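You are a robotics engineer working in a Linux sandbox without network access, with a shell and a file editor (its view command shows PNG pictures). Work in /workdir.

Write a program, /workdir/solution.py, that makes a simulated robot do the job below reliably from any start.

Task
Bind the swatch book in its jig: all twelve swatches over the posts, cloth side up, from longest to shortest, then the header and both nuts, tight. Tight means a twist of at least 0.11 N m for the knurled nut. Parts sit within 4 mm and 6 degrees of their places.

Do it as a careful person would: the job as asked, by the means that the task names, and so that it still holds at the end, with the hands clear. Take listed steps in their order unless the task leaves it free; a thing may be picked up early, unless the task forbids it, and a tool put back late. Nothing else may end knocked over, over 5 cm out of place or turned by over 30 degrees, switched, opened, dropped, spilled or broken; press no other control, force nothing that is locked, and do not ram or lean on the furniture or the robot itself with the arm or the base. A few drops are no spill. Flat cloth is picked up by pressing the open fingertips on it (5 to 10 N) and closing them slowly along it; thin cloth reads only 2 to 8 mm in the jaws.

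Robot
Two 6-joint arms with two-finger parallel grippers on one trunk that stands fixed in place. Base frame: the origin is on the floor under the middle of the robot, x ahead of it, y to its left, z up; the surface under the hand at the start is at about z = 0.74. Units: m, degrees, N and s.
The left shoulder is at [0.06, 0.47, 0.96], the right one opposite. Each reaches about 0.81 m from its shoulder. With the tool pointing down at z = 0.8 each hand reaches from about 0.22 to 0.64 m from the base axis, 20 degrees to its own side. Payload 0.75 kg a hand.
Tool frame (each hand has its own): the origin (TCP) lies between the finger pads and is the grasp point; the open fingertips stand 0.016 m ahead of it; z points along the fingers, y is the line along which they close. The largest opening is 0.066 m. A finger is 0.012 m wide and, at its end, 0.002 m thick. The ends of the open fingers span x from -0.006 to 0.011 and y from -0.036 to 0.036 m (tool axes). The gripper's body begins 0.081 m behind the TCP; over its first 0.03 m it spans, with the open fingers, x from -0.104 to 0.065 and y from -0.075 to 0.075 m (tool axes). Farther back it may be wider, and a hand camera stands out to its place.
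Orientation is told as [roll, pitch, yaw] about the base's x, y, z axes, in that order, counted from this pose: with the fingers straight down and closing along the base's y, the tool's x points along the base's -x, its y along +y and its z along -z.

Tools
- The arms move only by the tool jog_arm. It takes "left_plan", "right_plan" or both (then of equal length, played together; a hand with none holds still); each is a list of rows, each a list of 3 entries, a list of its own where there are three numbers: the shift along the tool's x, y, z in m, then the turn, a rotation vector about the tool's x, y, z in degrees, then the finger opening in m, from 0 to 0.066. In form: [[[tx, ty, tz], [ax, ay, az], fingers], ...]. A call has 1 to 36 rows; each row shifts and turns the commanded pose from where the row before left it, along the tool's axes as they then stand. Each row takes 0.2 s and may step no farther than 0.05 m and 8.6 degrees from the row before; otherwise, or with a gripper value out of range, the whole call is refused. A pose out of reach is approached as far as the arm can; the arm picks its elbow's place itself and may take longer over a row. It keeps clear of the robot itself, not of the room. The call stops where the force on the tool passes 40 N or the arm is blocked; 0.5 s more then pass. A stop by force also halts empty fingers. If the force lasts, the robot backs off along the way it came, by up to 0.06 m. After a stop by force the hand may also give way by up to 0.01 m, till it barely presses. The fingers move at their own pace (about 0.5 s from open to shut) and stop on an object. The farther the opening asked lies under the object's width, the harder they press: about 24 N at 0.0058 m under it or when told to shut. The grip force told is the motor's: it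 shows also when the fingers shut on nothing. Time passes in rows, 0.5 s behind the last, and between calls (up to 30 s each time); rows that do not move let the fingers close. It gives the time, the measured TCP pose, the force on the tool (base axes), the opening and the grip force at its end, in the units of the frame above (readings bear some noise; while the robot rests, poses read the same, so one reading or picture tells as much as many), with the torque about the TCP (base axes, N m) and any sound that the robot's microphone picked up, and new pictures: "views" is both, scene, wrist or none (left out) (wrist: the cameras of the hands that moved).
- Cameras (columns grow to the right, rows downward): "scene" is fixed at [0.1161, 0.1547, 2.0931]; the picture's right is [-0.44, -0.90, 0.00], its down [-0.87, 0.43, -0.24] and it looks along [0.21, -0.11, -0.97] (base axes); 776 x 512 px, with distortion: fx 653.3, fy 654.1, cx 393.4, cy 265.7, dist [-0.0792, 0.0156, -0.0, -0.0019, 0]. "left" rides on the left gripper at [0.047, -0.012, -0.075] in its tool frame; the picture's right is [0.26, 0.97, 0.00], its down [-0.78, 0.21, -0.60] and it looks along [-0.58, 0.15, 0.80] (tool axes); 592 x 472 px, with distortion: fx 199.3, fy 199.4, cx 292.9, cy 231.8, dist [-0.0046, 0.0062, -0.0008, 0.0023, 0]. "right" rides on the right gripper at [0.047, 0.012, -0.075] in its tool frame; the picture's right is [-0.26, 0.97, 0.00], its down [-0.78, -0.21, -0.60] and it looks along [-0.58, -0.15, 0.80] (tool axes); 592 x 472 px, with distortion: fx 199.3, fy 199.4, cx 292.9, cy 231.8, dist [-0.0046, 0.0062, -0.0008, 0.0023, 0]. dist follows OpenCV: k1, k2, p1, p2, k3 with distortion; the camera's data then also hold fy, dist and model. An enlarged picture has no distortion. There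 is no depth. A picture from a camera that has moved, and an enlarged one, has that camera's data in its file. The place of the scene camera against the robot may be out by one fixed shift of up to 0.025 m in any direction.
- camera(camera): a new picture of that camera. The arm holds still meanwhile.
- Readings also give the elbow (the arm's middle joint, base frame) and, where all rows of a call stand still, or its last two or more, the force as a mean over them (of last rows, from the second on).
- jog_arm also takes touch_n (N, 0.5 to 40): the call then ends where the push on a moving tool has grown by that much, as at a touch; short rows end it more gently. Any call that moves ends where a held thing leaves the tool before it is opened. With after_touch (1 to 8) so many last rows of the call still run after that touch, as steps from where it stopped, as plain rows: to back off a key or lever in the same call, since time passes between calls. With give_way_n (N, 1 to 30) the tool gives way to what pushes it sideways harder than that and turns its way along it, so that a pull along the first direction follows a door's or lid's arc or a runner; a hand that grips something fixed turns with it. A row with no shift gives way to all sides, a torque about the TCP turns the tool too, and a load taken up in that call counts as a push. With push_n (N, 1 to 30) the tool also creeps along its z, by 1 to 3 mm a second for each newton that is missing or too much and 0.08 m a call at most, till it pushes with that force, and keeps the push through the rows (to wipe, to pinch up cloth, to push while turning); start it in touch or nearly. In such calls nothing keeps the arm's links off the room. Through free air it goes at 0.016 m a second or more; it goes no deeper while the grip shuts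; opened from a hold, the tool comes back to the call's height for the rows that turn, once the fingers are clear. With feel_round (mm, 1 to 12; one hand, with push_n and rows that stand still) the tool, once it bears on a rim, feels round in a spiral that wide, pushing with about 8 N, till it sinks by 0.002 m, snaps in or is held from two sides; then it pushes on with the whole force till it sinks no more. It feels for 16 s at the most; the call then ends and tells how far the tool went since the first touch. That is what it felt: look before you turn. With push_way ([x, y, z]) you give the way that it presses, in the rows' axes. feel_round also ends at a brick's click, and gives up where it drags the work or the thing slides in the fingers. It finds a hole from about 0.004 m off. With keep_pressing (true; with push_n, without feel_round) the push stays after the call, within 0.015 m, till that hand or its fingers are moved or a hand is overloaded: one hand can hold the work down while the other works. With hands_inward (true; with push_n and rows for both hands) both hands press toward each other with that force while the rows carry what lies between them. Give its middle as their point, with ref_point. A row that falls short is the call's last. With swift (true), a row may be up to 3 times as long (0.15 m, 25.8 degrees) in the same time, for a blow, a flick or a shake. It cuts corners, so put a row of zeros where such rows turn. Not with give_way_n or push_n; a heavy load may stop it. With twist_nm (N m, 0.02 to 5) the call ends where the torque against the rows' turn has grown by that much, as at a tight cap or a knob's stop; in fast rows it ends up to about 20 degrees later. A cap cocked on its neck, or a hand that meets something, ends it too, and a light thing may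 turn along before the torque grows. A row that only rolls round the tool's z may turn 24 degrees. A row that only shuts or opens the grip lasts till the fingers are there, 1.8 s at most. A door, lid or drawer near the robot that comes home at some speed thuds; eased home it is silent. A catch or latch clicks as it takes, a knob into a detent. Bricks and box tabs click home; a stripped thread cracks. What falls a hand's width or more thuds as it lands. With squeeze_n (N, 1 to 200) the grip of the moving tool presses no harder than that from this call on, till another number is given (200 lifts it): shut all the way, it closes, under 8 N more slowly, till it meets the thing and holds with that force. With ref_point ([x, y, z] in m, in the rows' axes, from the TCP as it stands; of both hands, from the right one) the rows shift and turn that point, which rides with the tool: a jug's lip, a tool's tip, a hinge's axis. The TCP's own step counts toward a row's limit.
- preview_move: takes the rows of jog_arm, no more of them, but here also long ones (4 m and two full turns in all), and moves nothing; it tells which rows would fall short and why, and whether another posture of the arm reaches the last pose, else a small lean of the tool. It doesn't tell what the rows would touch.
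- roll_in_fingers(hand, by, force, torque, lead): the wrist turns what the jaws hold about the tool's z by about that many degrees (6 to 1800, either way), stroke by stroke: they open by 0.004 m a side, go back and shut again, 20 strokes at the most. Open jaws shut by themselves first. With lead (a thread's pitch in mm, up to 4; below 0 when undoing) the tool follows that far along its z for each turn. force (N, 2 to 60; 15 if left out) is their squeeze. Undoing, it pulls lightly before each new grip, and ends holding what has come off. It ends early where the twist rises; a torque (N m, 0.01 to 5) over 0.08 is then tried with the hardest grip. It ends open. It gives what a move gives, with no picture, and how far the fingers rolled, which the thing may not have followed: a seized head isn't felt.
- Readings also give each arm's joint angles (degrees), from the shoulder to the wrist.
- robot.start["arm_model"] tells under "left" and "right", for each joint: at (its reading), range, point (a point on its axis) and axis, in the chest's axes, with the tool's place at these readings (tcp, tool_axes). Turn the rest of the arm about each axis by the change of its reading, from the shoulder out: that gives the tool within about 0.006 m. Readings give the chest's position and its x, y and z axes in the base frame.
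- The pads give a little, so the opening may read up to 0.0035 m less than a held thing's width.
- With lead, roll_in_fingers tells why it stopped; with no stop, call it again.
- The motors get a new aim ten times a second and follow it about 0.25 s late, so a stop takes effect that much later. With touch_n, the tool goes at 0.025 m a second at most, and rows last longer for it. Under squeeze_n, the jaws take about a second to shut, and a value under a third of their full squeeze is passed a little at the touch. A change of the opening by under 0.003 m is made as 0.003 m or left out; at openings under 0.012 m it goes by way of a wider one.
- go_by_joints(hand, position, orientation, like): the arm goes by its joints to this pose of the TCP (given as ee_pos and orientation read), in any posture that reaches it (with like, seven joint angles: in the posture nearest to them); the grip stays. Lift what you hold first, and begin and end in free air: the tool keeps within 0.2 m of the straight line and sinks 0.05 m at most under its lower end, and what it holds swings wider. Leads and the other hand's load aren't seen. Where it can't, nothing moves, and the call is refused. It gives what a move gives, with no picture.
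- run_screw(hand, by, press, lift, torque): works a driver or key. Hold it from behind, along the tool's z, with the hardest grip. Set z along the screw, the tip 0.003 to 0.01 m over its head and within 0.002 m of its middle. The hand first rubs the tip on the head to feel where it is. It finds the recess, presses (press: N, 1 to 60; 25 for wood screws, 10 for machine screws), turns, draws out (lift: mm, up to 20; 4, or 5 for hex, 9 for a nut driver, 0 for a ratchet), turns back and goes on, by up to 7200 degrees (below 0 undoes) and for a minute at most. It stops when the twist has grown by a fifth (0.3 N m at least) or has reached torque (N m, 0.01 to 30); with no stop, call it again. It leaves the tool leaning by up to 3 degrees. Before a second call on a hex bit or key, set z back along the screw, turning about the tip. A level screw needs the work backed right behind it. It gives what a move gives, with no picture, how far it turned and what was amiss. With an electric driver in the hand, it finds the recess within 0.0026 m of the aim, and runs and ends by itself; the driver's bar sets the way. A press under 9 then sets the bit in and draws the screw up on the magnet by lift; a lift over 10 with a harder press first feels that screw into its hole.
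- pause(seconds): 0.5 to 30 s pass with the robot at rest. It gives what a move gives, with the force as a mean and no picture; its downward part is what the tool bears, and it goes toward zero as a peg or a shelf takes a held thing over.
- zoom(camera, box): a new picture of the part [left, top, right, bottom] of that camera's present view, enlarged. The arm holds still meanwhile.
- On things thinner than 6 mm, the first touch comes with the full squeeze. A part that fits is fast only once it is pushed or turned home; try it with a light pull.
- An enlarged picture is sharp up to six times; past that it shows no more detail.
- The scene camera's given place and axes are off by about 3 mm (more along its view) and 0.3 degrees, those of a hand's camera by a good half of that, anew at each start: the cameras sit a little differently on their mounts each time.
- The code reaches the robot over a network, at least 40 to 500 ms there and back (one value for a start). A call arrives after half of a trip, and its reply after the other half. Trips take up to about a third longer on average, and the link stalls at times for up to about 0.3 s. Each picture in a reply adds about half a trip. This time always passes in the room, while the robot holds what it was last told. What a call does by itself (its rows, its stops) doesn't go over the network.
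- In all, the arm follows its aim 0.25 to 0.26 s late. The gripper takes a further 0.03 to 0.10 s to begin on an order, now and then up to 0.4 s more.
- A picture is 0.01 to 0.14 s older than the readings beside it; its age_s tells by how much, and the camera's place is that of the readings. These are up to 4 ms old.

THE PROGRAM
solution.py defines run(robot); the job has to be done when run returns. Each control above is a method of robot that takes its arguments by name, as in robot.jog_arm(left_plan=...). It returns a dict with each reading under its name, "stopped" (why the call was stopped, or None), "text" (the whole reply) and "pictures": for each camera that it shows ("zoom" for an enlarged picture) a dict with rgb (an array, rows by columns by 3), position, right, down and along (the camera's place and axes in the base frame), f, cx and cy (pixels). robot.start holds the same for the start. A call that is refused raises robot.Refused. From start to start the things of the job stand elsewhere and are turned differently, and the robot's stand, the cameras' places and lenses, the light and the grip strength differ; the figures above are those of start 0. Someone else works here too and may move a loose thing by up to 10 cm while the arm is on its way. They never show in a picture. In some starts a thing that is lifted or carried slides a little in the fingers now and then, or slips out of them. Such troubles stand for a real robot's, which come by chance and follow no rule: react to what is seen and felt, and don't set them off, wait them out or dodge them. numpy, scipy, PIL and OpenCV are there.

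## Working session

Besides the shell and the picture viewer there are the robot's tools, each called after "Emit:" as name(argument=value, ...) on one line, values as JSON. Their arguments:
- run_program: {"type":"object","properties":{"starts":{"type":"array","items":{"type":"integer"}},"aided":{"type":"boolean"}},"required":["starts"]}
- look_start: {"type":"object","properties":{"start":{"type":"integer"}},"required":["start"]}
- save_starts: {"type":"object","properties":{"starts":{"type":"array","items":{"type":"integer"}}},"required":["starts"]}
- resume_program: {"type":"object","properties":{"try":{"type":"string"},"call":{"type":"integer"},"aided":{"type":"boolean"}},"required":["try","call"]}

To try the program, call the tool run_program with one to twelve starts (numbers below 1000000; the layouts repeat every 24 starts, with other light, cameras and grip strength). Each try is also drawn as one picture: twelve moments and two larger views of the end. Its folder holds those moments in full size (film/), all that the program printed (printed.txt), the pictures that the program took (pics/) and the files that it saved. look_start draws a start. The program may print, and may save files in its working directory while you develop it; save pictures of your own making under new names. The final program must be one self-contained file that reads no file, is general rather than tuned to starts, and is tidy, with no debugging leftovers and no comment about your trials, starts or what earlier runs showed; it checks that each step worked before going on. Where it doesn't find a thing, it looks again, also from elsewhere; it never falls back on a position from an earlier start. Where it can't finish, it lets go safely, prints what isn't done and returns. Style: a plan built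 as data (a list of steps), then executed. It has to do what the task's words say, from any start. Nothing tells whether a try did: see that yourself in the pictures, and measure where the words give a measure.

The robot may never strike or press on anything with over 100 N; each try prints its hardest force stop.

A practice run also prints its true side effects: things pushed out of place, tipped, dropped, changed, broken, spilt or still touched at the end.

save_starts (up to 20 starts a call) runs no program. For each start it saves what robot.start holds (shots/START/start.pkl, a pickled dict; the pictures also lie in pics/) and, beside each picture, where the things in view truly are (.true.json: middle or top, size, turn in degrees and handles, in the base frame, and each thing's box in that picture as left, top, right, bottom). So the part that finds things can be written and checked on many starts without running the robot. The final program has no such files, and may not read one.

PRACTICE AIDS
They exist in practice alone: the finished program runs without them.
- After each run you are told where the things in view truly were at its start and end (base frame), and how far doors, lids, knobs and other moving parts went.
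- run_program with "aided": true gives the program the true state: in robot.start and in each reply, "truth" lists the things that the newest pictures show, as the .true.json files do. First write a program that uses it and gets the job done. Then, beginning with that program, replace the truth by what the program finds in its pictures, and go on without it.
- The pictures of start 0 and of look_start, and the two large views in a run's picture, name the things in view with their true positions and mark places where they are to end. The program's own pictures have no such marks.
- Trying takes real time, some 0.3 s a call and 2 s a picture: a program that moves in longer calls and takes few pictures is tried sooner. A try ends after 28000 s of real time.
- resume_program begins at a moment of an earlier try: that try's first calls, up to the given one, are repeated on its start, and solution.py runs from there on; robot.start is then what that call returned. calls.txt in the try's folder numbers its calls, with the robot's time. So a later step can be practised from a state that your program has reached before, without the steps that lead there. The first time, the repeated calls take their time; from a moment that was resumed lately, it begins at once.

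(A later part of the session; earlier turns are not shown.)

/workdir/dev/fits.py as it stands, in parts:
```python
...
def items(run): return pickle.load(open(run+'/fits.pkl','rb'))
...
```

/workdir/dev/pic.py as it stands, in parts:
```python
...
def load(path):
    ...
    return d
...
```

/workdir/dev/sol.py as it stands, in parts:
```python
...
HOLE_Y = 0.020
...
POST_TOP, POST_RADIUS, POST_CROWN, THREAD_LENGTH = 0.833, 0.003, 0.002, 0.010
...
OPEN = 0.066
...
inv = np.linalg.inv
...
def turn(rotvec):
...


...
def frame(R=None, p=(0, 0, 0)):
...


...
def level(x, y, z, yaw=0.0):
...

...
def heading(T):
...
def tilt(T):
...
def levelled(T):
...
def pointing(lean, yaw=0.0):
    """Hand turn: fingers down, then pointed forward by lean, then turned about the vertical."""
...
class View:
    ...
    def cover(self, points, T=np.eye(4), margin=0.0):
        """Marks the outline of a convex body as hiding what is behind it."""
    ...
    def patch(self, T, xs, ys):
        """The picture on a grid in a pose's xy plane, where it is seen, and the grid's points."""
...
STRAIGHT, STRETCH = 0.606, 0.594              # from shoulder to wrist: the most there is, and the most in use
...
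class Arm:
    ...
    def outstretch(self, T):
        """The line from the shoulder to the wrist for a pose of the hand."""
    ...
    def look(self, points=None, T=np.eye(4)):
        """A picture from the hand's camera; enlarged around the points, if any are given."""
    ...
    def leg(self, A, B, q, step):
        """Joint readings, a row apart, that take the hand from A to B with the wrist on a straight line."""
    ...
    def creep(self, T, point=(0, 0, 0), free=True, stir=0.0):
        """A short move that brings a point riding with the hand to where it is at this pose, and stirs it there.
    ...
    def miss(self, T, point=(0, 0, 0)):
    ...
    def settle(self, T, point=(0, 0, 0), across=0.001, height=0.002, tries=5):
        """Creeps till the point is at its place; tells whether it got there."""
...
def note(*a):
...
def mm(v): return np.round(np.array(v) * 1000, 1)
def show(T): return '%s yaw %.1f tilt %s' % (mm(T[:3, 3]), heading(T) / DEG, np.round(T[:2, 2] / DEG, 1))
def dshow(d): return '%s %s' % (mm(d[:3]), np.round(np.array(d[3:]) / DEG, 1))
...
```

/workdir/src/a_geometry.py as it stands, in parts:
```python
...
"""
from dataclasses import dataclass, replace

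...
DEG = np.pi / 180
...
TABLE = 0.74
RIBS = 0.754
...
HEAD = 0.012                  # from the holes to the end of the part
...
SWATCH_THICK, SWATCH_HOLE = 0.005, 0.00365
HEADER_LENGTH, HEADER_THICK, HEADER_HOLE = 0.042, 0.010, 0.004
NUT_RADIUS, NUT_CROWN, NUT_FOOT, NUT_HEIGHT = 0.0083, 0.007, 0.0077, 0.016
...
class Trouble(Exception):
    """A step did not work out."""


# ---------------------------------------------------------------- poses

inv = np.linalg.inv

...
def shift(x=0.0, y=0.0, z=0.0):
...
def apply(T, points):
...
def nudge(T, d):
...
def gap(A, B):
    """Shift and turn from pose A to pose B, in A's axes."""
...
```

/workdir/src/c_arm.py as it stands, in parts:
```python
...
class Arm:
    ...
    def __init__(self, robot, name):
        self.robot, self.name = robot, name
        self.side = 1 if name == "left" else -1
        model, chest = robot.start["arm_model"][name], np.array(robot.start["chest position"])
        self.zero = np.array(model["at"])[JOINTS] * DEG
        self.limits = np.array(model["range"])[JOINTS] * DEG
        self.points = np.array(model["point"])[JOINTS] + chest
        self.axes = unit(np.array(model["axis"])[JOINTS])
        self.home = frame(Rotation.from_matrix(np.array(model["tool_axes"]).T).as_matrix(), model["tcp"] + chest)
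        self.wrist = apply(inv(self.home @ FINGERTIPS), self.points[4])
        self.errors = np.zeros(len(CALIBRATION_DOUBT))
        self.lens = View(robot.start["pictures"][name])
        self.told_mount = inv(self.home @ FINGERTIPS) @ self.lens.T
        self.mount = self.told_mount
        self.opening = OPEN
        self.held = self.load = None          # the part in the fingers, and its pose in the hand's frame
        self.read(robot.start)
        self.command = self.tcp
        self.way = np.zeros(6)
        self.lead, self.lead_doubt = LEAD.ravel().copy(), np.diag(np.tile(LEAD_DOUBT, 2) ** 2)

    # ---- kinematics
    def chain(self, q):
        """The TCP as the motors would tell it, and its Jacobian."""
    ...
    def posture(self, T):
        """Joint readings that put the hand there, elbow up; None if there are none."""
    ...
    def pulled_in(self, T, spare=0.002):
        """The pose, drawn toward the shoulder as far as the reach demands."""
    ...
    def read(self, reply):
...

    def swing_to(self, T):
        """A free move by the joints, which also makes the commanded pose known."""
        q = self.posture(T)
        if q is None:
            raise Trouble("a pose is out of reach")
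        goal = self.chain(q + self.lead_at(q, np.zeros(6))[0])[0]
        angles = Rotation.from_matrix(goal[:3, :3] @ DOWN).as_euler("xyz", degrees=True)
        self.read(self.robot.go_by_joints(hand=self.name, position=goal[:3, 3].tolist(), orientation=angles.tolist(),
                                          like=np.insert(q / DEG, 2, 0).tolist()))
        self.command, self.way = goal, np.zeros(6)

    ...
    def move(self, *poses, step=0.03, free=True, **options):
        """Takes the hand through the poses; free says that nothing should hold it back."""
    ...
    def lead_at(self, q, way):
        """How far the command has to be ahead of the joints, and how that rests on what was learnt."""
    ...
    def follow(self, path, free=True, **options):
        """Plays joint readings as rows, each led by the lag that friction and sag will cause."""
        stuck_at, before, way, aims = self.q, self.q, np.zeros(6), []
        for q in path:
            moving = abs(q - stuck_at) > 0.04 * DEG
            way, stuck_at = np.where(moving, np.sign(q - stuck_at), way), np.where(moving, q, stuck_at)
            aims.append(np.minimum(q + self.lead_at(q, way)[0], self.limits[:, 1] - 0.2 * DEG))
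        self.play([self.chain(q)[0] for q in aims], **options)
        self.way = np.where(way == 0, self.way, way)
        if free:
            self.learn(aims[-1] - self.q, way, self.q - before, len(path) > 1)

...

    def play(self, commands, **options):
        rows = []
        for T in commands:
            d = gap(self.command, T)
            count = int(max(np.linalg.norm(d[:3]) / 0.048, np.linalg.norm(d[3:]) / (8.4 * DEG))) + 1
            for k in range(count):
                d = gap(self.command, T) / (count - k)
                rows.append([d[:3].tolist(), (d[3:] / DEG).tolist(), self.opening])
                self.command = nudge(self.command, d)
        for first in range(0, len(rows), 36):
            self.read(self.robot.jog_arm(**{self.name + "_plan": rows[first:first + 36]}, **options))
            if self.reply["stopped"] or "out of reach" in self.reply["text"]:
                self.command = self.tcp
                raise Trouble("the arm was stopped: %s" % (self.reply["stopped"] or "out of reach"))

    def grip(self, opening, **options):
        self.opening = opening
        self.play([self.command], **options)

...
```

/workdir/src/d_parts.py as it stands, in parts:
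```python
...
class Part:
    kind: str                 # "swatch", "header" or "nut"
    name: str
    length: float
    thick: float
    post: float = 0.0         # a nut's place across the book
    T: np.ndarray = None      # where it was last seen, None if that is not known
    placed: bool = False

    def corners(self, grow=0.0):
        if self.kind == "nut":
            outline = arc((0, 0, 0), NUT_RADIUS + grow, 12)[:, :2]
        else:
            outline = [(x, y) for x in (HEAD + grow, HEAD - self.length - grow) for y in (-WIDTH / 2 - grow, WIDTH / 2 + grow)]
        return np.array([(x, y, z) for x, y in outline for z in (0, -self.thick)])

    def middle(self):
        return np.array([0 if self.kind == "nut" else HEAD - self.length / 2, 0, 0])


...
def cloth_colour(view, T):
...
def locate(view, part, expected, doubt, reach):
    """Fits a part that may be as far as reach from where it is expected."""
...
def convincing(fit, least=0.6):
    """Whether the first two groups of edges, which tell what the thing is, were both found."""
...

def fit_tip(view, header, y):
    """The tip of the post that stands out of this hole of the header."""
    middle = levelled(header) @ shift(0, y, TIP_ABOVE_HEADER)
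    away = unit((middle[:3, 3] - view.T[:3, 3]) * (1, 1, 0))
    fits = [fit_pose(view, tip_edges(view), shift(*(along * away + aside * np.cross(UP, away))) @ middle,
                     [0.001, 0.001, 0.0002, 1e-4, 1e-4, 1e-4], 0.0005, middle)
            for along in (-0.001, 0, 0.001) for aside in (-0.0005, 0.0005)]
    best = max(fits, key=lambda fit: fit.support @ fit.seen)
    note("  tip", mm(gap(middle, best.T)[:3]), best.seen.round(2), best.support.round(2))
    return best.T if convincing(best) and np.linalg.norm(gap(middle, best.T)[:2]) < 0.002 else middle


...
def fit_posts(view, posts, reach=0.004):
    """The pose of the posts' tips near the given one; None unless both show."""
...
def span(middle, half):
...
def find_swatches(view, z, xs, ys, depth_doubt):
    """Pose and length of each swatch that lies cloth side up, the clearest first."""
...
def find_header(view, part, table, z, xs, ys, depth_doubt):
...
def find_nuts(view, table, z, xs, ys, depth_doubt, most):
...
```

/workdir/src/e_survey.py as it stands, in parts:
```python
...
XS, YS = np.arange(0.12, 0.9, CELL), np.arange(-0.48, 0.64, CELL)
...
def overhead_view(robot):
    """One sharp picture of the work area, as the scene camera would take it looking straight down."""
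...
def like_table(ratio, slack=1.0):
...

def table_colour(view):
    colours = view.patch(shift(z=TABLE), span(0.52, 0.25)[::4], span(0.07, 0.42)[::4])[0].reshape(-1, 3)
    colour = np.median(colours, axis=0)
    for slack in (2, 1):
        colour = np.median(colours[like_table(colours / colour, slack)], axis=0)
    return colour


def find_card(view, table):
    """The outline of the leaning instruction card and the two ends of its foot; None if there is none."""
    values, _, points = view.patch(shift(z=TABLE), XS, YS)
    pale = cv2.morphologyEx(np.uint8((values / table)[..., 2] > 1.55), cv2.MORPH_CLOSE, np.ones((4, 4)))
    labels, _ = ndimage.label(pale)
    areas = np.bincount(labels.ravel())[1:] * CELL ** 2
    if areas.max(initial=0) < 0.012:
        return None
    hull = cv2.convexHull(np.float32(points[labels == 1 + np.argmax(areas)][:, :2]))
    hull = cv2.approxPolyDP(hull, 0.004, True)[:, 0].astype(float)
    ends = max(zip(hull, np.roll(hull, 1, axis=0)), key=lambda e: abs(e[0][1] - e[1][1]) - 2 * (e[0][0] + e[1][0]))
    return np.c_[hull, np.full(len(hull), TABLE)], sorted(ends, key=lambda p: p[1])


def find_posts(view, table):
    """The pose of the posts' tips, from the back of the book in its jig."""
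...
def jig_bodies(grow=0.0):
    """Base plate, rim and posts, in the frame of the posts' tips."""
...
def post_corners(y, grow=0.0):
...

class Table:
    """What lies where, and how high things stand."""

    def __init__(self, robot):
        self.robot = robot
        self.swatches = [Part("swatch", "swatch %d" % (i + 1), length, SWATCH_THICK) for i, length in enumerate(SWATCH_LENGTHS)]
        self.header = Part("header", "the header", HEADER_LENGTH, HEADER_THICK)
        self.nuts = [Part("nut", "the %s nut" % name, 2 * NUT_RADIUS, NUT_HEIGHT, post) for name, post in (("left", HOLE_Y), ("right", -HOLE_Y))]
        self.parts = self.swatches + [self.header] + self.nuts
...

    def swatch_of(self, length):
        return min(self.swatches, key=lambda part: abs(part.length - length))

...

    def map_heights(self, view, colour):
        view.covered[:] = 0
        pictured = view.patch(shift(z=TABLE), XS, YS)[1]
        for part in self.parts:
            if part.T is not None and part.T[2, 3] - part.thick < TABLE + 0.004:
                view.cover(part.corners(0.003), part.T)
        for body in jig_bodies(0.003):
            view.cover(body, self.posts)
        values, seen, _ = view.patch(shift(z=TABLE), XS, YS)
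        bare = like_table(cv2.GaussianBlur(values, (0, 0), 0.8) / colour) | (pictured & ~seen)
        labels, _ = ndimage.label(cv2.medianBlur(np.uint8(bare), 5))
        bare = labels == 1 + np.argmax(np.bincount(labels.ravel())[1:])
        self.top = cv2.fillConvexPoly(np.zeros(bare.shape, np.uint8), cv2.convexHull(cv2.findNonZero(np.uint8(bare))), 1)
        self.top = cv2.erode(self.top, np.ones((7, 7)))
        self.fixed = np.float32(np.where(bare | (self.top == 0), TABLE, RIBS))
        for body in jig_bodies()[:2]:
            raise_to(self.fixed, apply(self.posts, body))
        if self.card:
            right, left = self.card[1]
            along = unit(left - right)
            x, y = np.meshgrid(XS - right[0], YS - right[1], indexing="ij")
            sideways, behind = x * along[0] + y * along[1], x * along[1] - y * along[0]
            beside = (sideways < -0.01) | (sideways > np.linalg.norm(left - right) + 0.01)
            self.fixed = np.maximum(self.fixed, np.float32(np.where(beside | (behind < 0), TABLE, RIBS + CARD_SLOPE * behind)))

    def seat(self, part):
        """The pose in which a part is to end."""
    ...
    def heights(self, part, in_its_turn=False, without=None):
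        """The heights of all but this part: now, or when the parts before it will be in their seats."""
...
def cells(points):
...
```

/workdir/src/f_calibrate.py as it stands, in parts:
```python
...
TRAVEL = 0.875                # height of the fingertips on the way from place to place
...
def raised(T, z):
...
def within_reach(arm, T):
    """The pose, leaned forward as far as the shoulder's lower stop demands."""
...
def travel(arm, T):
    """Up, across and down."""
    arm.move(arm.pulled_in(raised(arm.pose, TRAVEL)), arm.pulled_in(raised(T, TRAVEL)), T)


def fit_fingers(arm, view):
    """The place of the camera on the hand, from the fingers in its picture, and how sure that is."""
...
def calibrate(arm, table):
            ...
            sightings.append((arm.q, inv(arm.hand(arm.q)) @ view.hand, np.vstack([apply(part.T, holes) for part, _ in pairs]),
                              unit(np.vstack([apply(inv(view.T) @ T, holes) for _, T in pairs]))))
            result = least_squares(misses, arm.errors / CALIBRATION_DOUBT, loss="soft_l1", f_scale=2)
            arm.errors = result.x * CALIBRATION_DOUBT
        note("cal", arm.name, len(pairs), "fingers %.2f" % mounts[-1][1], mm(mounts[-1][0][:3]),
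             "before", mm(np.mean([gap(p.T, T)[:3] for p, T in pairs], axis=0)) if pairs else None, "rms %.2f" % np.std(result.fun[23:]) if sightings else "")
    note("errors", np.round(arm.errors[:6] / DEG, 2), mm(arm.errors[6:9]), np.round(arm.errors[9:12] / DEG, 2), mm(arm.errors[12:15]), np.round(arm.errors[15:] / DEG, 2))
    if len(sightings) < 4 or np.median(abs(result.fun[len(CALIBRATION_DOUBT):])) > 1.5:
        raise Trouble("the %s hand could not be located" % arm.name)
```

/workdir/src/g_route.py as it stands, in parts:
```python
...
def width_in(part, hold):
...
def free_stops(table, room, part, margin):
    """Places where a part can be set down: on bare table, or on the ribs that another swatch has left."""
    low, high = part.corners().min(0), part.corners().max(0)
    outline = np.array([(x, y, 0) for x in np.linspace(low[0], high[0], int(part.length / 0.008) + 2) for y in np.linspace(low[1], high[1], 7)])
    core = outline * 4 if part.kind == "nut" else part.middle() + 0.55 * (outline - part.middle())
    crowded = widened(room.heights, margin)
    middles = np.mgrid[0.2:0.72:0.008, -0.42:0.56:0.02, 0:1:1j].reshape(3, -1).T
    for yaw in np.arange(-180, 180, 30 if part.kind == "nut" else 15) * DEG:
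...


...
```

```bash
cd /workdir; cp -r src /tmp/src_bak3; cat /tmp/synth.txt | tail -12; python3 - <<'EOF'
import re
def sub(path, old, new, count=1):
    s = open(path).read()
    assert s.count(old) >= 1, (path, old)
    open(path, 'w').write(s.replace(old, new, count))

# ---- arm
p = 'src/c_arm.py'
sub(p, '''        self.held = self.load = None          # the part in the fingers, and its pose in the hand's frame
        self.read(robot.start)
        self.command = self.tcp
        self.way = np.zeros(6)
''', '''        self.held = self.load = None          # the part in the fingers, and its pose in the hand's frame
        self.taken_at = None                  # the hand's pose as it took that part
        self.read(robot.start)
        self.command, self.in_step = self.tcp, False          # after a stop, the command is only roughly known
        self.way = np.zeros(6)
''')
sub(p, '''    def swing_to(self, T):
        """A free move by the joints, which also makes the commanded pose known."""
        q = self.posture(T)
        if q is None:
            raise Trouble("a pose is out of reach")
        goal''', '''    def swing_to(self, q):
        """A free move by the joints, which also makes the commanded pose known."""
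        goal''')
sub(p, "self.command, self.way = goal, np.zeros(6)", "self.command, self.in_step, self.way = goal, True, np.zeros(6)")
sub(p, "        if free:\n            self.learn", "        if free and self.in_step:\n            self.learn")
s = open(p).read()
a, b = s.index('    def play(self'), s.index('    def grip(self')
s = s[:a] + '''    def play(self, commands, **options):
        rows, aims = [], [self.command]
        for T in commands:
            d = gap(aims[-1], T)
            count = int(max(np.linalg.norm(d[:3]) / 0.048, np.linalg.norm(d[3:]) / (8.4 * DEG))) + 1
            for k in range(count):
                d = gap(aims[-1], T) / (count - k)
                rows.append([d[:3].tolist(), (d[3:] / DEG).tolist(), self.opening])
                aims.append(nudge(aims[-1], d))
        for first in range(0, len(rows), 36):
            self.read(self.robot.jog_arm(**{self.name + "_plan": rows[first:first + 36]}, **options))
            self.command = aims[min(first + 36, len(rows))]
            if self.reply["stopped"] or "out of reach" in self.reply["text"]:
                self.command, self.in_step = self.chain(self.q + self.lead_at(self.q, np.zeros(6))[0])[0], False
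                raise Stopped(self.reply["stopped"] or "a pose is out of reach")

''' + s[b:]
s = s.replace('''    def grip(self, opening, **options):
        self.opening = opening
        self.play([self.command], **options)''', '''    def grip(self, opening):
        self.opening = opening
        self.play([self.command])''')
open(p, 'w').write(s)
sub('src/a_geometry.py', '''    """A step did not work out."""
''', '''    """A step did not work out."""


class Stopped(Trouble):
    """A move ended early."""
''')
sub('src/a_geometry.py', "from dataclasses import dataclass, replace", "from contextlib import suppress\nfrom dataclasses import dataclass, replace")
sub('src/f_calibrate.py', '''    """Up, across and down."""
''', '''    """Up, across and down."""
    if not arm.in_step:
        arm.move(arm.pulled_in(raised(arm.pose, TRAVEL)), step=0.015)
        arm.swing_to(arm.q)
''')

# ---- parts
p = 'src/d_parts.py'
sub(p, '''    placed: bool = False
''', '''    placed: bool = False
    tint: np.ndarray = None   # a swatch's colour against the table's
    to_go: float = 0.0        # how far a nut on its post has yet to run down, by the count of its turns
''')
sub(p, '''def fit_tip(view, header, y):''', '''def plausible(fit):
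    """The same for a part of which fingers or posts hide some edges."""
    return convincing(fit, 0.45) and fit.support[:2].sum() > 1.3


def fit_tip(view, header, y):''')

# ---- survey
p = 'src/e_survey.py'
s = open(p).read()
a, b = s.index('def table_colour'), s.index('def find_card')
s = s[:a] + '''def table_colour(view):
    colours, seen, _ = view.patch(shift(z=TABLE), span(0.52, 0.25)[::4], span(0.07, 0.42)[::4])
    colours = colours[seen]
    colour = np.median(colours, axis=0)
    for slack in (2, 1):
        colour = np.median(colours[like_table(colours / colour, slack)], axis=0)
    return colour


def tint_of(colour, table):
    return np.zeros(3) if colour is None else np.log(colour / table + 0.2)


''' + s[b:]
a, b = s.index('    def swatch_of'), s.index('    def map_heights')
s = s[:a] + '''    def swatch_of(self, length, tint=None):
        """The swatch that a length and a colour fit best; the colours are learnt as the swatches are first seen."""
        def mismatch(part):
            by_colour = 1 if tint is None or part.tint is None else np.linalg.norm(tint - part.tint) / 0.12
            return by_colour + np.log1p(((part.length - length) / 0.004) ** 2)
        return min(self.swatches, key=mismatch)

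    def from_above(self):
        """The view from above, with the colour of the table; the arms have to be out of the way."""
        view = overhead_view(self.robot)
        if self.lift is None:
            lengths = [length for _, length in find_swatches(view, RIBS + SWATCH_THICK, XS, YS, 1e-4)]
            if len(lengths) < 4:
                raise Trouble("the swatches are not to be seen")
            true = sum(self.swatch_of(length).length for length in lengths)
            self.lift = (true / sum(lengths) - 1) * (view.T[2, 3] - RIBS)
        view.T[2, 3] += self.lift
        return view, table_colour(view)

    def survey(self):
        """Finds the loose parts anew."""
        view, colour = self.from_above()
        self.card = find_card(view, colour)
        if self.card:
            view.cover(self.card[0])
        if self.posts is None:
            self.posts = find_posts(view, colour)
        if self.posts is None:
            raise Trouble("the jig is not to be seen")
        before = [(part.name if part.kind == "swatch" else part.kind, part.T) for part in self.parts if part.T is not None]
        for part in self.parts:
            part.T = part.T if part.placed else None
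        found, eye = self.spot(view, colour, XS, YS, 1e-4), view.T[:3, 3]
        for part, T in found.items():
            for name, old in before:
                if name in (part.name, part.kind) and lies_at(part, seen_at_height(T, eye, old[2, 3]), old):
                    part.T = seen_at_height(T, eye, old[2, 3])
        for part, T in found.items():
            if part.T is None:
                part.T = T if self.fixed is None else seen_at_height(T, eye, self.support(part, T) + part.thick)
        self.map_heights(view, colour)
        return view

    def spot(self, view, colour, xs, ys, depth_doubt):
        """The poses of those parts in a picture whose places are not known."""
        found = {}
        for T, length in find_swatches(view, RIBS + SWATCH_THICK, xs, ys, depth_doubt):
            tint = tint_of(cloth_colour(view, T), colour)
            part = self.swatch_of(length, tint)
            if part.T is None and part not in found:
                found[part], part.tint = T, tint if part.tint is None else part.tint
                view.cover(part.corners(0.002), T)
        for part in self.parts:
            if part.T is not None:
                view.cover(part.corners(0.002), part.T)
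        bare = view.covered.copy()
        for body in jig_bodies(0.002):
            view.cover(body, self.posts)
        for covered in (view.covered, bare):
            view.covered = covered
            if self.header.T is None and found.get(self.header) is None:
                found[self.header] = find_header(view, self.header, colour, TABLE + HEADER_THICK, xs, ys, depth_doubt)
            lost = [nut for nut in self.nuts if nut.T is None and nut not in found]
            nuts = find_nuts(view, colour, TABLE + NUT_HEIGHT, xs, ys, depth_doubt, len(lost)) if lost else []
            for nut, T in zip(lost, sorted(nuts, key=lambda T: -T[1, 3])):
                found[nut] = T
                cover_in(view, bare, nut.corners(0.004), T)
        return {part: T for part, T in found.items() if T is not None}

    def support(self, part, T):
        """The height of what a part lies on."""
        return np.percentile(self.heights(part)[cells(apply(T, part.footprint()))], 70)

    def out_of_order(self):
        """The swatches whose cloth does not show at its place in the stack."""
        view, colour = self.from_above()
        wrong = []
        for part in self.swatches:
            strip = view.colour(self.seat(part), span(HEAD - part.length + 0.005, 0.002), span(0, 0.02))
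            if self.swatch_of(part.length + 0.005, tint_of(strip, colour)) is not part:
                wrong.append(part)
        return wrong

''' + s[b:]
s = s.replace('''class Table:''', '''def seen_at_height(T, eye, z):
    """A pose, moved along the line of sight to this height."""
    ray = T[:3, 3] - eye
    return shift(*ray * (z - T[2, 3]) / ray[2]) @ T


def lies_at(part, T, place):
    return np.linalg.norm(apply(T, part.middle()) - apply(place, part.middle())) < 0.006


class Table:''')
open(p, 'w').write(s)
EOF
```

```text
12 2> 4> 6> 8> 9> 13> 14> 29s
13  14s
14 10> 12> 13> 22s
15 EARLY13:l27[az14 o29 z-8]>0.66,0.30>l24(3) 4> 6> 8> 9> 28s
16  15s
17 EARLY13:l48[az-12 o65 z-6]>0.69,0.32>l27(6) EARLY12:l25[y6]>0.70,0.40>l25(5) 0> 2> 4> 6> 8> 9> 27s
18 14> 24s
19 2> 4> 6> 8> 9> 14> 32s
20  15s
21 EARLY13:l18[az36 o29 z-8]>0.63,0.26>l24(5) 2> 4> 6> 8> 9> 25s
22 2> 4> 6> 8> 9> 13> 14> 24s
23 EARLY13:l57[az29 o29 z-6]>0.67,0.44>l24(14) 2> 4> 6> 8> 9> 20s
```

```bash
cd /workdir; python3 - <<'EOF'
p = 'src/e_survey.py'
s = open(p).read()
a, b = s.index('        before = [(part.name'), s.index('    def out_of_order')
s = s[:a] + '''        before = {part: part.T for part in self.parts if not part.placed}
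        for part in before:
            part.T = None
        self.spot(view, colour, XS, YS, 1e-4)
        eye, moved = view.T[:3, 3], []
        for part in before:
            if part.T is not None and self.fixed is not None:
                places = [T for other, T in before.items() if T is not None and other.length == part.length]
                same = [T for T in places if lies_at(part, seen_at_height(part.T, eye, T[2, 3]), T)]
                if same:
                    part.T = seen_at_height(part.T, eye, same[0][2, 3])
                else:
                    moved.append(part)
        for part in moved:
            support = np.percentile(self.heights(part)[cells(apply(part.T, part.footprint()))], 70)
            part.T = seen_at_height(part.T, eye, support + part.thick)
            note("  moved", part.name, show(part.T))
        self.map_heights(view, colour)
        return view

    def spot(self, view, colour, xs, ys, depth_doubt):
        """Enters those parts in a picture whose places are not known; small ones may lie on larger ones, too."""
        for T, length in find_swatches(view, RIBS + SWATCH_THICK, xs, ys, depth_doubt):
            tint = tint_of(cloth_colour(view, T), colour)
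            part = self.swatch_of(length, tint)
            if part.T is None:
                part.T, part.tint = T, tint if part.tint is None else part.tint
        hidden = view.covered
        for on_others in (False, True):
            view.covered = hidden.copy()
            for part in self.parts:
                if part.T is not None and not (on_others and part.kind == "swatch"):
                    view.cover(part.corners(0.002), part.T)
            for body in jig_bodies(0.002)[2 * on_others:]:
                view.cover(body, self.posts)
            if self.header.T is None:
                self.header.T = find_header(view, self.header, colour, TABLE + HEADER_THICK, xs, ys, depth_doubt)
            lost = [nut for nut in self.nuts if nut.T is None]
            if lost:
                found = find_nuts(view, colour, TABLE + NUT_HEIGHT, xs, ys, depth_doubt, len(lost))
                for nut, T in zip(lost, sorted(found, key=lambda T: -T[1, 3])):
                    nut.T = T

''' + s[b:]
open(p, 'w').write(s)

def sub(path, old, new, count=1):
    s = open(path).read()
    assert s.count(old) >= 1, (path, old)
    open(path, 'w').write(s.replace(old, new, count))
sub('src/d_parts.py', '''    def middle(self):''', '''    def footprint(self):
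        low, high = self.corners().min(0), self.corners().max(0)
        return np.array([(x, y, 0) for x in np.linspace(low[0], high[0], int(self.length / 0.008) + 2) for y in np.linspace(low[1], high[1], 7)])

    def middle(self):''')
sub('src/g_route.py', '''    low, high = part.corners().min(0), part.corners().max(0)
    outline = np.array([(x, y, 0) for x in np.linspace(low[0], high[0], int(part.length / 0.008) + 2) for y in np.linspace(low[1], high[1], 7)])
''', '''    outline = part.footprint()
''')

# ---- looking elsewhere
sub('src/f_calibrate.py', '''        raise Trouble("the %s hand could not be located" % arm.name)
''', '''        raise Trouble("the %s hand could not be located" % arm.name)


def look_around(arm, table, part):
    """Looks for a part with a hand's camera, from one place after another."""
    for x, y in [(0.25, 0.35), (0.45, 0.35), (0.62, 0.3), (0.52, 0.12), (0.4, -0.02), (0.22, 0.08)]:
        if part.T is None:
            travel(arm, arm.pulled_in(shift(x, arm.side * y, 0.88) @ pointing(0), 0.01))
            view = arm.look()
            x, y = view.T[:2, 3] + 0.1 * view.T[:2, 2]
            table.spot(view, table_colour(view), span(x, 0.18), span(y, 0.18), 0.01)
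''')
EOF
cat > src/h_carry.py <<'EOF'
# ---------------------------------------------------------------- taking a part and setting it down

HOVER = 0.028                 # above a grasp, from where the part is looked at
SQUEEZE = 0.008               # how far under a part's width the fingers are told to go


def head_corners(part, grow):
    return np.maximum(part.corners(grow), (-0.05, -1, -1))


def pitched(angle):
    """A turn of a flat part's frame that lowers its tail."""
    return frame(turn((0, -angle, 0)))


def refit(arm, part):
    """Measures a lying part with the hand's camera; it has to be about where it was."""
    view = arm.look(head_corners(part, 0.012), part.T)
    yaw_doubt = 1e-4 if part.kind == "nut" else 4 * DEG
    for rise, lean in [(0, 1), (0, 5), (0.007, 5), (-0.007, 5), (0.015, 5), (-0.015, 5)]:
        start = seen_at_height(part.T, view.T[:3, 3], part.T[2, 3] + rise)
        fit = locate(view, part, start, [0.006, 0.006, 0.003, lean * DEG, lean * DEG, yaw_doubt], 0.012)
        note("  refit", part.name, dshow(gap(part.T, fit.T)), fit.seen.round(2), fit.support.round(2))
        if plausible(fit) and (part.kind != "swatch" or fit.support[2] > 0.4 or fit.seen[2] < 0.3):
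            part.T = fit.T if tilt(fit.T) > 2.5 * DEG and part.kind != "nut" else levelled(fit.T)
            return
    raise Trouble("%s is not where it was" % part.name)


def holds_on(arm):
    return arm.held is not None and abs(arm.width - width_in(arm.held, arm.load)) < 0.004


def inspect(arm, view=None):
    """Measures anew how the held part sits in the fingers."""
    part = arm.held
    if not holds_on(arm):
        raise Trouble("%s is not in the fingers" % part.name)
    view = view or arm.look(head_corners(part, 0.012), arm.pose @ arm.load)
    closing = abs(arm.load[1, :3])
    doubt = np.r_[0.004 - 0.002 * closing, (3 + 3 * closing[:2]) * DEG, 1e-4 if part.kind == "nut" else 2 * DEG]
    for pitch in np.array([0, 8, -8, 16, -16, 26, -26]) * DEG:
        fit = locate(view, part, view.hand @ pitched(pitch) @ arm.load, doubt, 0.01)
        note("  inspect", dshow(gap(view.hand @ arm.load, fit.T)), fit.seen.round(2), fit.support.round(2), "at", show(fit.T))
        if plausible(fit):
            arm.load = inv(view.hand) @ fit.T
            return fit.T
    raise Trouble("%s is not to be seen in the fingers" % part.name)


def grasp(leg):
    """Comes down beside a part, looking at it on the way, and shuts the fingers on it."""
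    arm, part = leg.arm, leg.part
    nut, on_others = part.kind == "nut", part.T[2, 3] - part.thick > RIBS + 0.003
    arm.opening = leg.opening
    travel(arm, arm.pulled_in(shift(z=HOVER + 0.015 * nut) @ part.T @ leg.grasp))
    for rise in (0.014, 0) if nut else (0.009, 0 if on_others else -0.0025):
        refit(arm, part)
        goal = within_reach(arm, shift(z=rise) @ part.T @ leg.grasp)
        arm.move(goal, step=0.008, free=rise > 0)
        note("  down", dshow(gap(goal, arm.pose)), mm(arm.miss(goal)))
    arm.grip(width_in(part, leg.hold) - SQUEEZE)
    note("  grip", mm(arm.width), arm.reply[arm.name + "_finger_force"], mm(arm.miss(goal)))
    arm.held, arm.taken_at = part, arm.pose
    arm.load = inv(nudge(leg.hold, gap(part.T @ leg.grasp, arm.pose) * (1, 0, 1, 0, 1, 0)))


def take(table, leg):
    arm, part = leg.arm, leg.part
    grasp(leg)
    if part.kind == "swatch" and abs(part.T[2, 3] - part.thick - RIBS) < 0.003:
        table.slots.append(levelled(part.T) @ shift(*part.middle()))
    arm.move(arm.pulled_in(shift(z=0.03) @ arm.pose), step=0.01)
    inspect(arm)


def let_go(arm, rise=HOVER):
    """Opens the fingers and draws them up from what they held."""
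    opening = min(arm.width + 0.014, OPEN)
    arm.held = None
    arm.grip(opening)
    arm.move(arm.pulled_in(shift(z=rise) @ arm.pose), step=0.01)


def lay_down(arm, hand):
    """Lowers the hand to a pose at which its load bears on what is under it, and lets go."""
    part = arm.held
    arm.move(arm.pulled_in(shift(z=0.005) @ hand), step=0.008, free=False)
    arm.move(within_reach(arm, arm.pulled_in(shift(z=-0.001) @ hand)), step=0.008, free=False)
    part.T = levelled(hand @ arm.load)
    let_go(arm)


def set_down(arm, stop):
    """Lays the held part on the table or the ribs."""
    part = arm.held
    travel(arm, arm.pulled_in(shift(z=0.015) @ stop @ inv(arm.load)))
    inspect(arm)
    lay_down(arm, stop @ inv(arm.load))
    refit(arm, part)


def empty_hand(arm):
    """Puts back what the hand still holds, and draws the open fingers up."""
    if holds_on(arm):
        with suppress(Stopped):
            travel(arm, arm.pulled_in(shift(z=0.025) @ arm.taken_at))
            return lay_down(arm, arm.taken_at)
    let_go(arm)


# ---------------------------------------------------------------- over the posts

def both_posts(grow):
    return np.vstack([post_corners(y, grow) for y in (-HOLE_Y, HOLE_Y)])


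def sight_posts(arm, table, posts):
    """Brings the held part up behind the posts and measures both in one picture."""
    part = arm.held
    rise = max(table.seat(part)[2, 3] + 0.009 - POST_TOP, -0.010)
    eye = apply(inv(arm.load), arm.mount[:3, 3])
    behind = posts @ shift(-HEAD - max((rise + 0.018) * (HEAD - eye[0]) / eye[2], 0.015), 0, rise)
    travel(arm, arm.pulled_in(behind @ shift(-0.012) @ inv(arm.load)))
    arm.move(behind @ inv(arm.load), step=0.008)
    shown = np.vstack([apply(posts, np.maximum(both_posts(0.008), (-1, -1, -0.025))), apply(arm.pose @ arm.load, head_corners(part, 0.003))])
    view = arm.look(shown)
    view.cover(part.corners(0.0005), inspect(arm, view))
    found = fit_posts(view, posts) or fit_posts(view, posts, 0.008)
    note("  posts", None if found is None else mm(found[:3, 3] - table.posts[:3, 3]))
    if found is None:
        raise Trouble("the posts are not to be seen")
    return found


def holding(arm, T):
    """The hand's pose for a pose of the held part; at the end of its reach, the part's tail may hang a little."""
    for pitch in np.arange(7) * DEG:
        hand = T @ pitched(pitch) @ inv(arm.load)
        if np.linalg.norm(arm.outstretch(hand)) < STRETCH + 0.004:
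            return hand
    raise Trouble("%s sits too far askew in the fingers" % arm.held.name)


def lower(arm, posts, depth):
    """Takes the held part's underside this far below the tips, stirring where it catches; tells if it got there."""
    part, holes = arm.held, arm.load[:3, 3]
    goal = holding(arm, shift(z=part.thick - depth) @ posts)
    for stir in (0, 0.0013, 0.002, 0.0028):
        arm.creep(goal, holes, free=False, stir=stir)
        note("   lowered", mm(arm.miss(goal, holes)))
        seen = inspect(arm)
        reached = posts[2, 3] - apply(seen, [(0, y, -part.thick) for y in (-HOLE_Y, HOLE_Y)])[:, 2].max()
        note("  DEPTH", part.name, arm.name, mm(stir), mm(depth), mm(reached), mm(seen[:2, 3] - posts[:2, 3]))
        if reached > depth - 0.004:
            return True
    return False


def bring_down(arm, table, posts):
    """Lowers the held part by stages: over the tips, past the end of the thread, and to just above the stack."""
    part, past_thread = arm.held, THREAD_LENGTH + 0.007
    last = max(POST_TOP - table.seat(part)[2, 3] + part.thick - 0.005, past_thread)
    stages = np.r_[0.008, np.linspace(past_thread, last, int(np.ceil((last - past_thread) / 0.014)) + 1)]
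    now = posts[2, 3] - (arm.pose @ arm.load)[2, 3] + part.thick
    return all(lower(arm, posts, depth) for depth in stages if depth > now or depth == stages[-1])


def look_at_stack(arm, table, part, posts):
    """Looks for a flat part on the posts: at home on the stack, or caught above it. Tells whether it is there."""
    seat = shift(z=table.seat(part)[2, 3] - POST_TOP) @ posts
    view = arm.look(np.vstack([apply(T, head_corners(part, 0.012)) for T in (seat, shift(z=0.01) @ seat)]))
    starts = [seat] + [shift(z=rise) @ seat @ pitched(pitch * DEG) for rise in np.arange(0.006, posts[2, 3] - seat[2, 3] + 0.01, 0.007)
                       for pitch in (3, 12)]
    for start in starts:
        fit = locate(view, part, start, [0.003, 0.003, 0.003, 2 * DEG, (1 if start is seat else 5) * DEG, 2 * DEG], 0.005)
        off = gap(seat, fit.T)
        note("  stack", part.name, dshow(off), fit.seen.round(2), fit.support.round(2))
        if convincing(fit, 0.4) and fit.support[1] > 0.7 and np.hypot(*off[:2]) < 0.005 and off[2] > -0.0035:
            part.T, part.placed = fit.T, bool(off[2] < 0.003 and tilt(fit.T) < 3 * DEG)
            return True
    return False


def leave_on_stack(arm, table, posts):
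    part = arm.held
    let_go(arm, 0.02)
    if not look_at_stack(arm, table, part, posts):
        raise Trouble("%s is not to be seen on the stack" % part.name)


def thread(arm, table):
    """Brings the held flat part down over the posts and leaves it on the stack."""
    part, posts = arm.held, table.posts
    for _ in range(4):
        posts = sight_posts(arm, table, posts)
        above = holding(arm, shift(z=part.thick + 0.008) @ posts)
        arm.move(arm.pulled_in(raised(arm.pose, above[2, 3])), above, step=0.008)
        arm.settle(shift(z=-0.004) @ above, arm.load[:3, 3], across=0.0013, height=0.003, tries=2)
        if bring_down(arm, table, posts):
            return leave_on_stack(arm, table, posts)
        arm.move(holding(arm, shift(z=part.thick + 0.010) @ posts), step=0.006, free=False)
    raise Trouble("%s did not go over the posts" % part.name)


def ease_home(table, leg):
    """Takes hold again of a flat part that has caught on the posts, and brings it down."""
    grasp(replace(leg, grasp=leg.hold))
    posts = level(*leg.part.T[:2, 3], POST_TOP, heading(table.posts))
    bring_down(leg.arm, table, posts)
    leave_on_stack(leg.arm, table, posts)


EOF
sed -i 's/found = fit_posts(view, posts) or fit_posts(view, posts, 0.008)/found = fit_posts(view, posts)/' src/h_carry.py
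grep -n "posts" runs/016_start*/notes.txt | cut -c1-100 | head -40; grep -h "refit" runs/016_start0/notes.txt | cut -c1-150 | tail -30
```

```text
runs/016_start0/notes.txt:31:58 t108   posts [-0.3  0.7  1. ]
runs/016_start0/notes.txt:68:90 t162   posts [-0.7  0.8  0.7]
runs/016_start0/notes.txt:102:120 t207   posts [-1.1  0.6  0.8]
runs/016_start0/notes.txt:136:150 t253   posts [-0.7  1.4  0.4]
runs/016_start0/notes.txt:165:177 t292   posts [-1.5  0.7  0.9]
runs/016_start0/notes.txt:197:206 t337   posts [-0.3  0.6  0.4]
runs/016_start0/notes.txt:225:232 t374   posts [-0.7  1.   0.8]
runs/016_start0/notes.txt:257:261 t426   posts [0.4 1.1 0.6]
runs/016_start0/notes.txt:283:286 t463   posts [0.1 1.2 0.9]
runs/016_start0/notes.txt:309:310 t494   posts [-0.7  1.4  0.7]
runs/016_start0/notes.txt:333:334 t532   posts [-0.3  1.1  0.6]
runs/016_start0/notes.txt:356:356 t560   posts [0.7 0.9 0.7]
runs/016_start0/notes.txt:385:383 t609   posts [0.5 1.3 0.7]
runs/016_start3/notes.txt:40:74 t133   posts [0.5 0.5 0.8]
runs/016_start3/notes.txt:82:109 t184   posts [1.2 0.3 0.8]
runs/016_start3/notes.txt:103:125 t214   posts [0.8 0.9 0.6]
runs/016_start3/notes.txt:147:172 t289   posts [ 1.9 -0.5  0.7]
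runs/016_start3/notes.txt:179:200 t320   posts [0.1 0.8 0.7]
runs/016_start3/notes.txt:221:246 t394   posts [1.7 0.  0.6]
runs/016_start3/notes.txt:250:272 t422   posts [1.  1.2 0.5]
runs/016_start3/notes.txt:287:314 t487   posts [0.7 1.4 0.7]
runs/016_start3/notes.txt:314:339 t516   posts [0.7 1.3 0.6]
runs/016_start3/notes.txt:348:379 t579   posts [0.1 0.8 1.1]
runs/016_start3/notes.txt:385:422 t654   posts [-1.4  0.5  1.1]
runs/016_start3/notes.txt:412:447 t688   posts [-1.   0.5  1.2]
runs/016_start3/notes.txt:439:472 t720   posts [-0.2 -0.8  0.8]
runs/016_start3/notes.txt:463:495 t746   posts [-0.1 -0.8  2.1]
141 t241   refit swatch 4 [0.2 0.  0.5] [ 0.2 -0.4  0.2] [1.   1.   0.45 0.  ] [1. 1. 1. 0.]
143 t243   refit swatch 4 [-0.2  0.2 -0.2] [ 0.  -0.5 -0.1] [1.   1.   0.48 0.  ] [1.  1.  0.9 0. ]
165 t269   refit swatch 4 [-0.6 -0.6 -0.2] [ 0.  -0.5 -0.4] [1.   1.   0.45 0.  ] [0.67 0.94 1.   0.  ]
168 t280   refit swatch 5 [0.9 0.6 1.1] [ 0.1 -0.3  0.2] [1.   1.   0.52 0.  ] [1.   1.   0.97 0.  ]
170 t282   refit swatch 5 [-0.2  0.  -0.1] [-0.  -0.8 -0.1] [1.   1.   0.55 0.  ] [1. 1. 1. 0.]
194 t314   refit swatch 5 [ 0.2 -0.4 -0.7] [-0.  -0.8 -0.2] [1.   1.   0.52 0.  ] [0.67 0.91 1.   0.  ]
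197 t325   refit swatch 6 [ 0.1 -0.   0.2] [ 0.1 -0.3  0.2] [1.   1.   0.53 0.  ] [1. 1. 1. 0.]
199 t327   refit swatch 6 [-0.   0.4  0. ] [ 0.1 -0.4 -0. ] [1.   1.   0.55 0.  ] [1.   1.   0.94 0.  ]
220 t351   refit swatch 6 [-0.5  0.2 -0.4] [ 0.2 -0.2  0.1] [1.   1.   0.53 0.  ] [0.75 0.94 1.   0.  ]
223 t362   refit swatch 7 [0.5 0.1 0.5] [-0.  -0.5 -0.1] [1.   1.   0.64 0.  ] [1. 1. 1. 0.]
225 t364   refit swatch 7 [ 0.1  0.3 -0.4] [-0.  -0.5  0. ] [1.   1.   0.64 0.  ] [1. 1. 1. 0.]
249 t402   refit swatch 7 [ 1.2 -0.3 -1. ] [-0.  -0.5 -0.2] [1.   1.   0.62 0.  ] [0.67 0.89 1.   0.  ]
252 t414   refit swatch 8 [-0.1  0.1  0.2] [ 0.1 -0.4  0.1] [1.   1.   0.66 0.  ] [1. 1. 1. 0.]
254 t416   refit swatch 8 [0.1 0.1 0.3] [ 0.  -0.4 -0.1] [1.  1.  0.7 0. ] [1. 1. 1. 0.]
274 t440   refit swatch 8 [ 0.6  0.6 -0.5] [ 0.3 -0.2  0.4] [1.   1.   0.68 0.  ] [0.75 0.89 1.   0.  ]
277 t451   refit swatch 9 [0.3 0.4 0.3] [-0.1 -0.5 -0.5] [1.   1.   0.86 0.21] [1. 1. 1. 1.]
279 t453   refit swatch 9 [ 0.  -0.1 -0.1] [ 0.  -0.4  0. ] [1.   1.   0.89 0.63] [1. 1. 1. 1.]
299 t476   refit swatch 9 [-0.2 -0.7 -1.4] [-0.1 -0.6 -0.2] [1.   1.   0.84 0.21] [0.67 0.91 1.   1.  ]
301 t482   refit swatch 10 [ 0.3 -0.   0.4] [ 0.1 -0.4  0.2] [1.   1.   0.97 0.79] [1.   1.   0.95 1.  ]
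303 t484   refit swatch 10 [ 0.2 -0.2  0.2] [-0.1 -0.7 -0.3] [1. 1. 1. 1.] [1. 1. 1. 1.]
322 t508   refit swatch 10 [ 0.4  0.4 -1.4] [ 0.  -0.8  0. ] [1.   1.   0.97 0.68] [0.62 0.89 1.   1.  ]
325 t519   refit swatch 11 [-0.1  0.3  0.6] [-0.2 -0.4 -0.3] [1.   1.   1.   0.89] [1.   1.   0.93 1.  ]
327 t521   refit swatch 11 [-0.1  0.1 -0.2] [ 0.  -0.6  0.3] [1. 1. 1. 1.] [1.   1.   0.97 0.95]
345 t544   refit swatch 11 [ 0.   0.5 -0.9] [ 0.1 -0.8  0.1] [1.   1.   1.   0.89] [0.67 0.94 1.   1.  ]
347 t548   refit swatch 12 [-0.1  0.2  0.4] [ 0.  -0.8  0. ] [1. 1. 1. 1.] [1. 1. 1. 1.]
349 t550   refit swatch 12 [-0.2 -0.1  0.1] [-0.  -0.9 -0. ] [1. 1. 1. 1.] [1. 1. 1. 1.]
371 t585   refit swatch 12 [-0.3 -0.6 -1.3] [-0.1 -0.9  0.7] [1. 1. 1. 1.] [0.71 0.97 1.   1.  ]
374 t596   refit the header [-0.3  0.2  0.2] [ 0.  -0.2 -0.1] [1. 1.] [1.   0.97]
376 t598   refit the header [-0.2  0.1 -0.4] [-0.  -0.2 -0.1] [1. 1.] [1.   0.98]
394 t621   refit the header [-0.7 -1.6 -1.3] [ 0.  -0.3  0.1] [1. 1.] [0.79 0.86]
```

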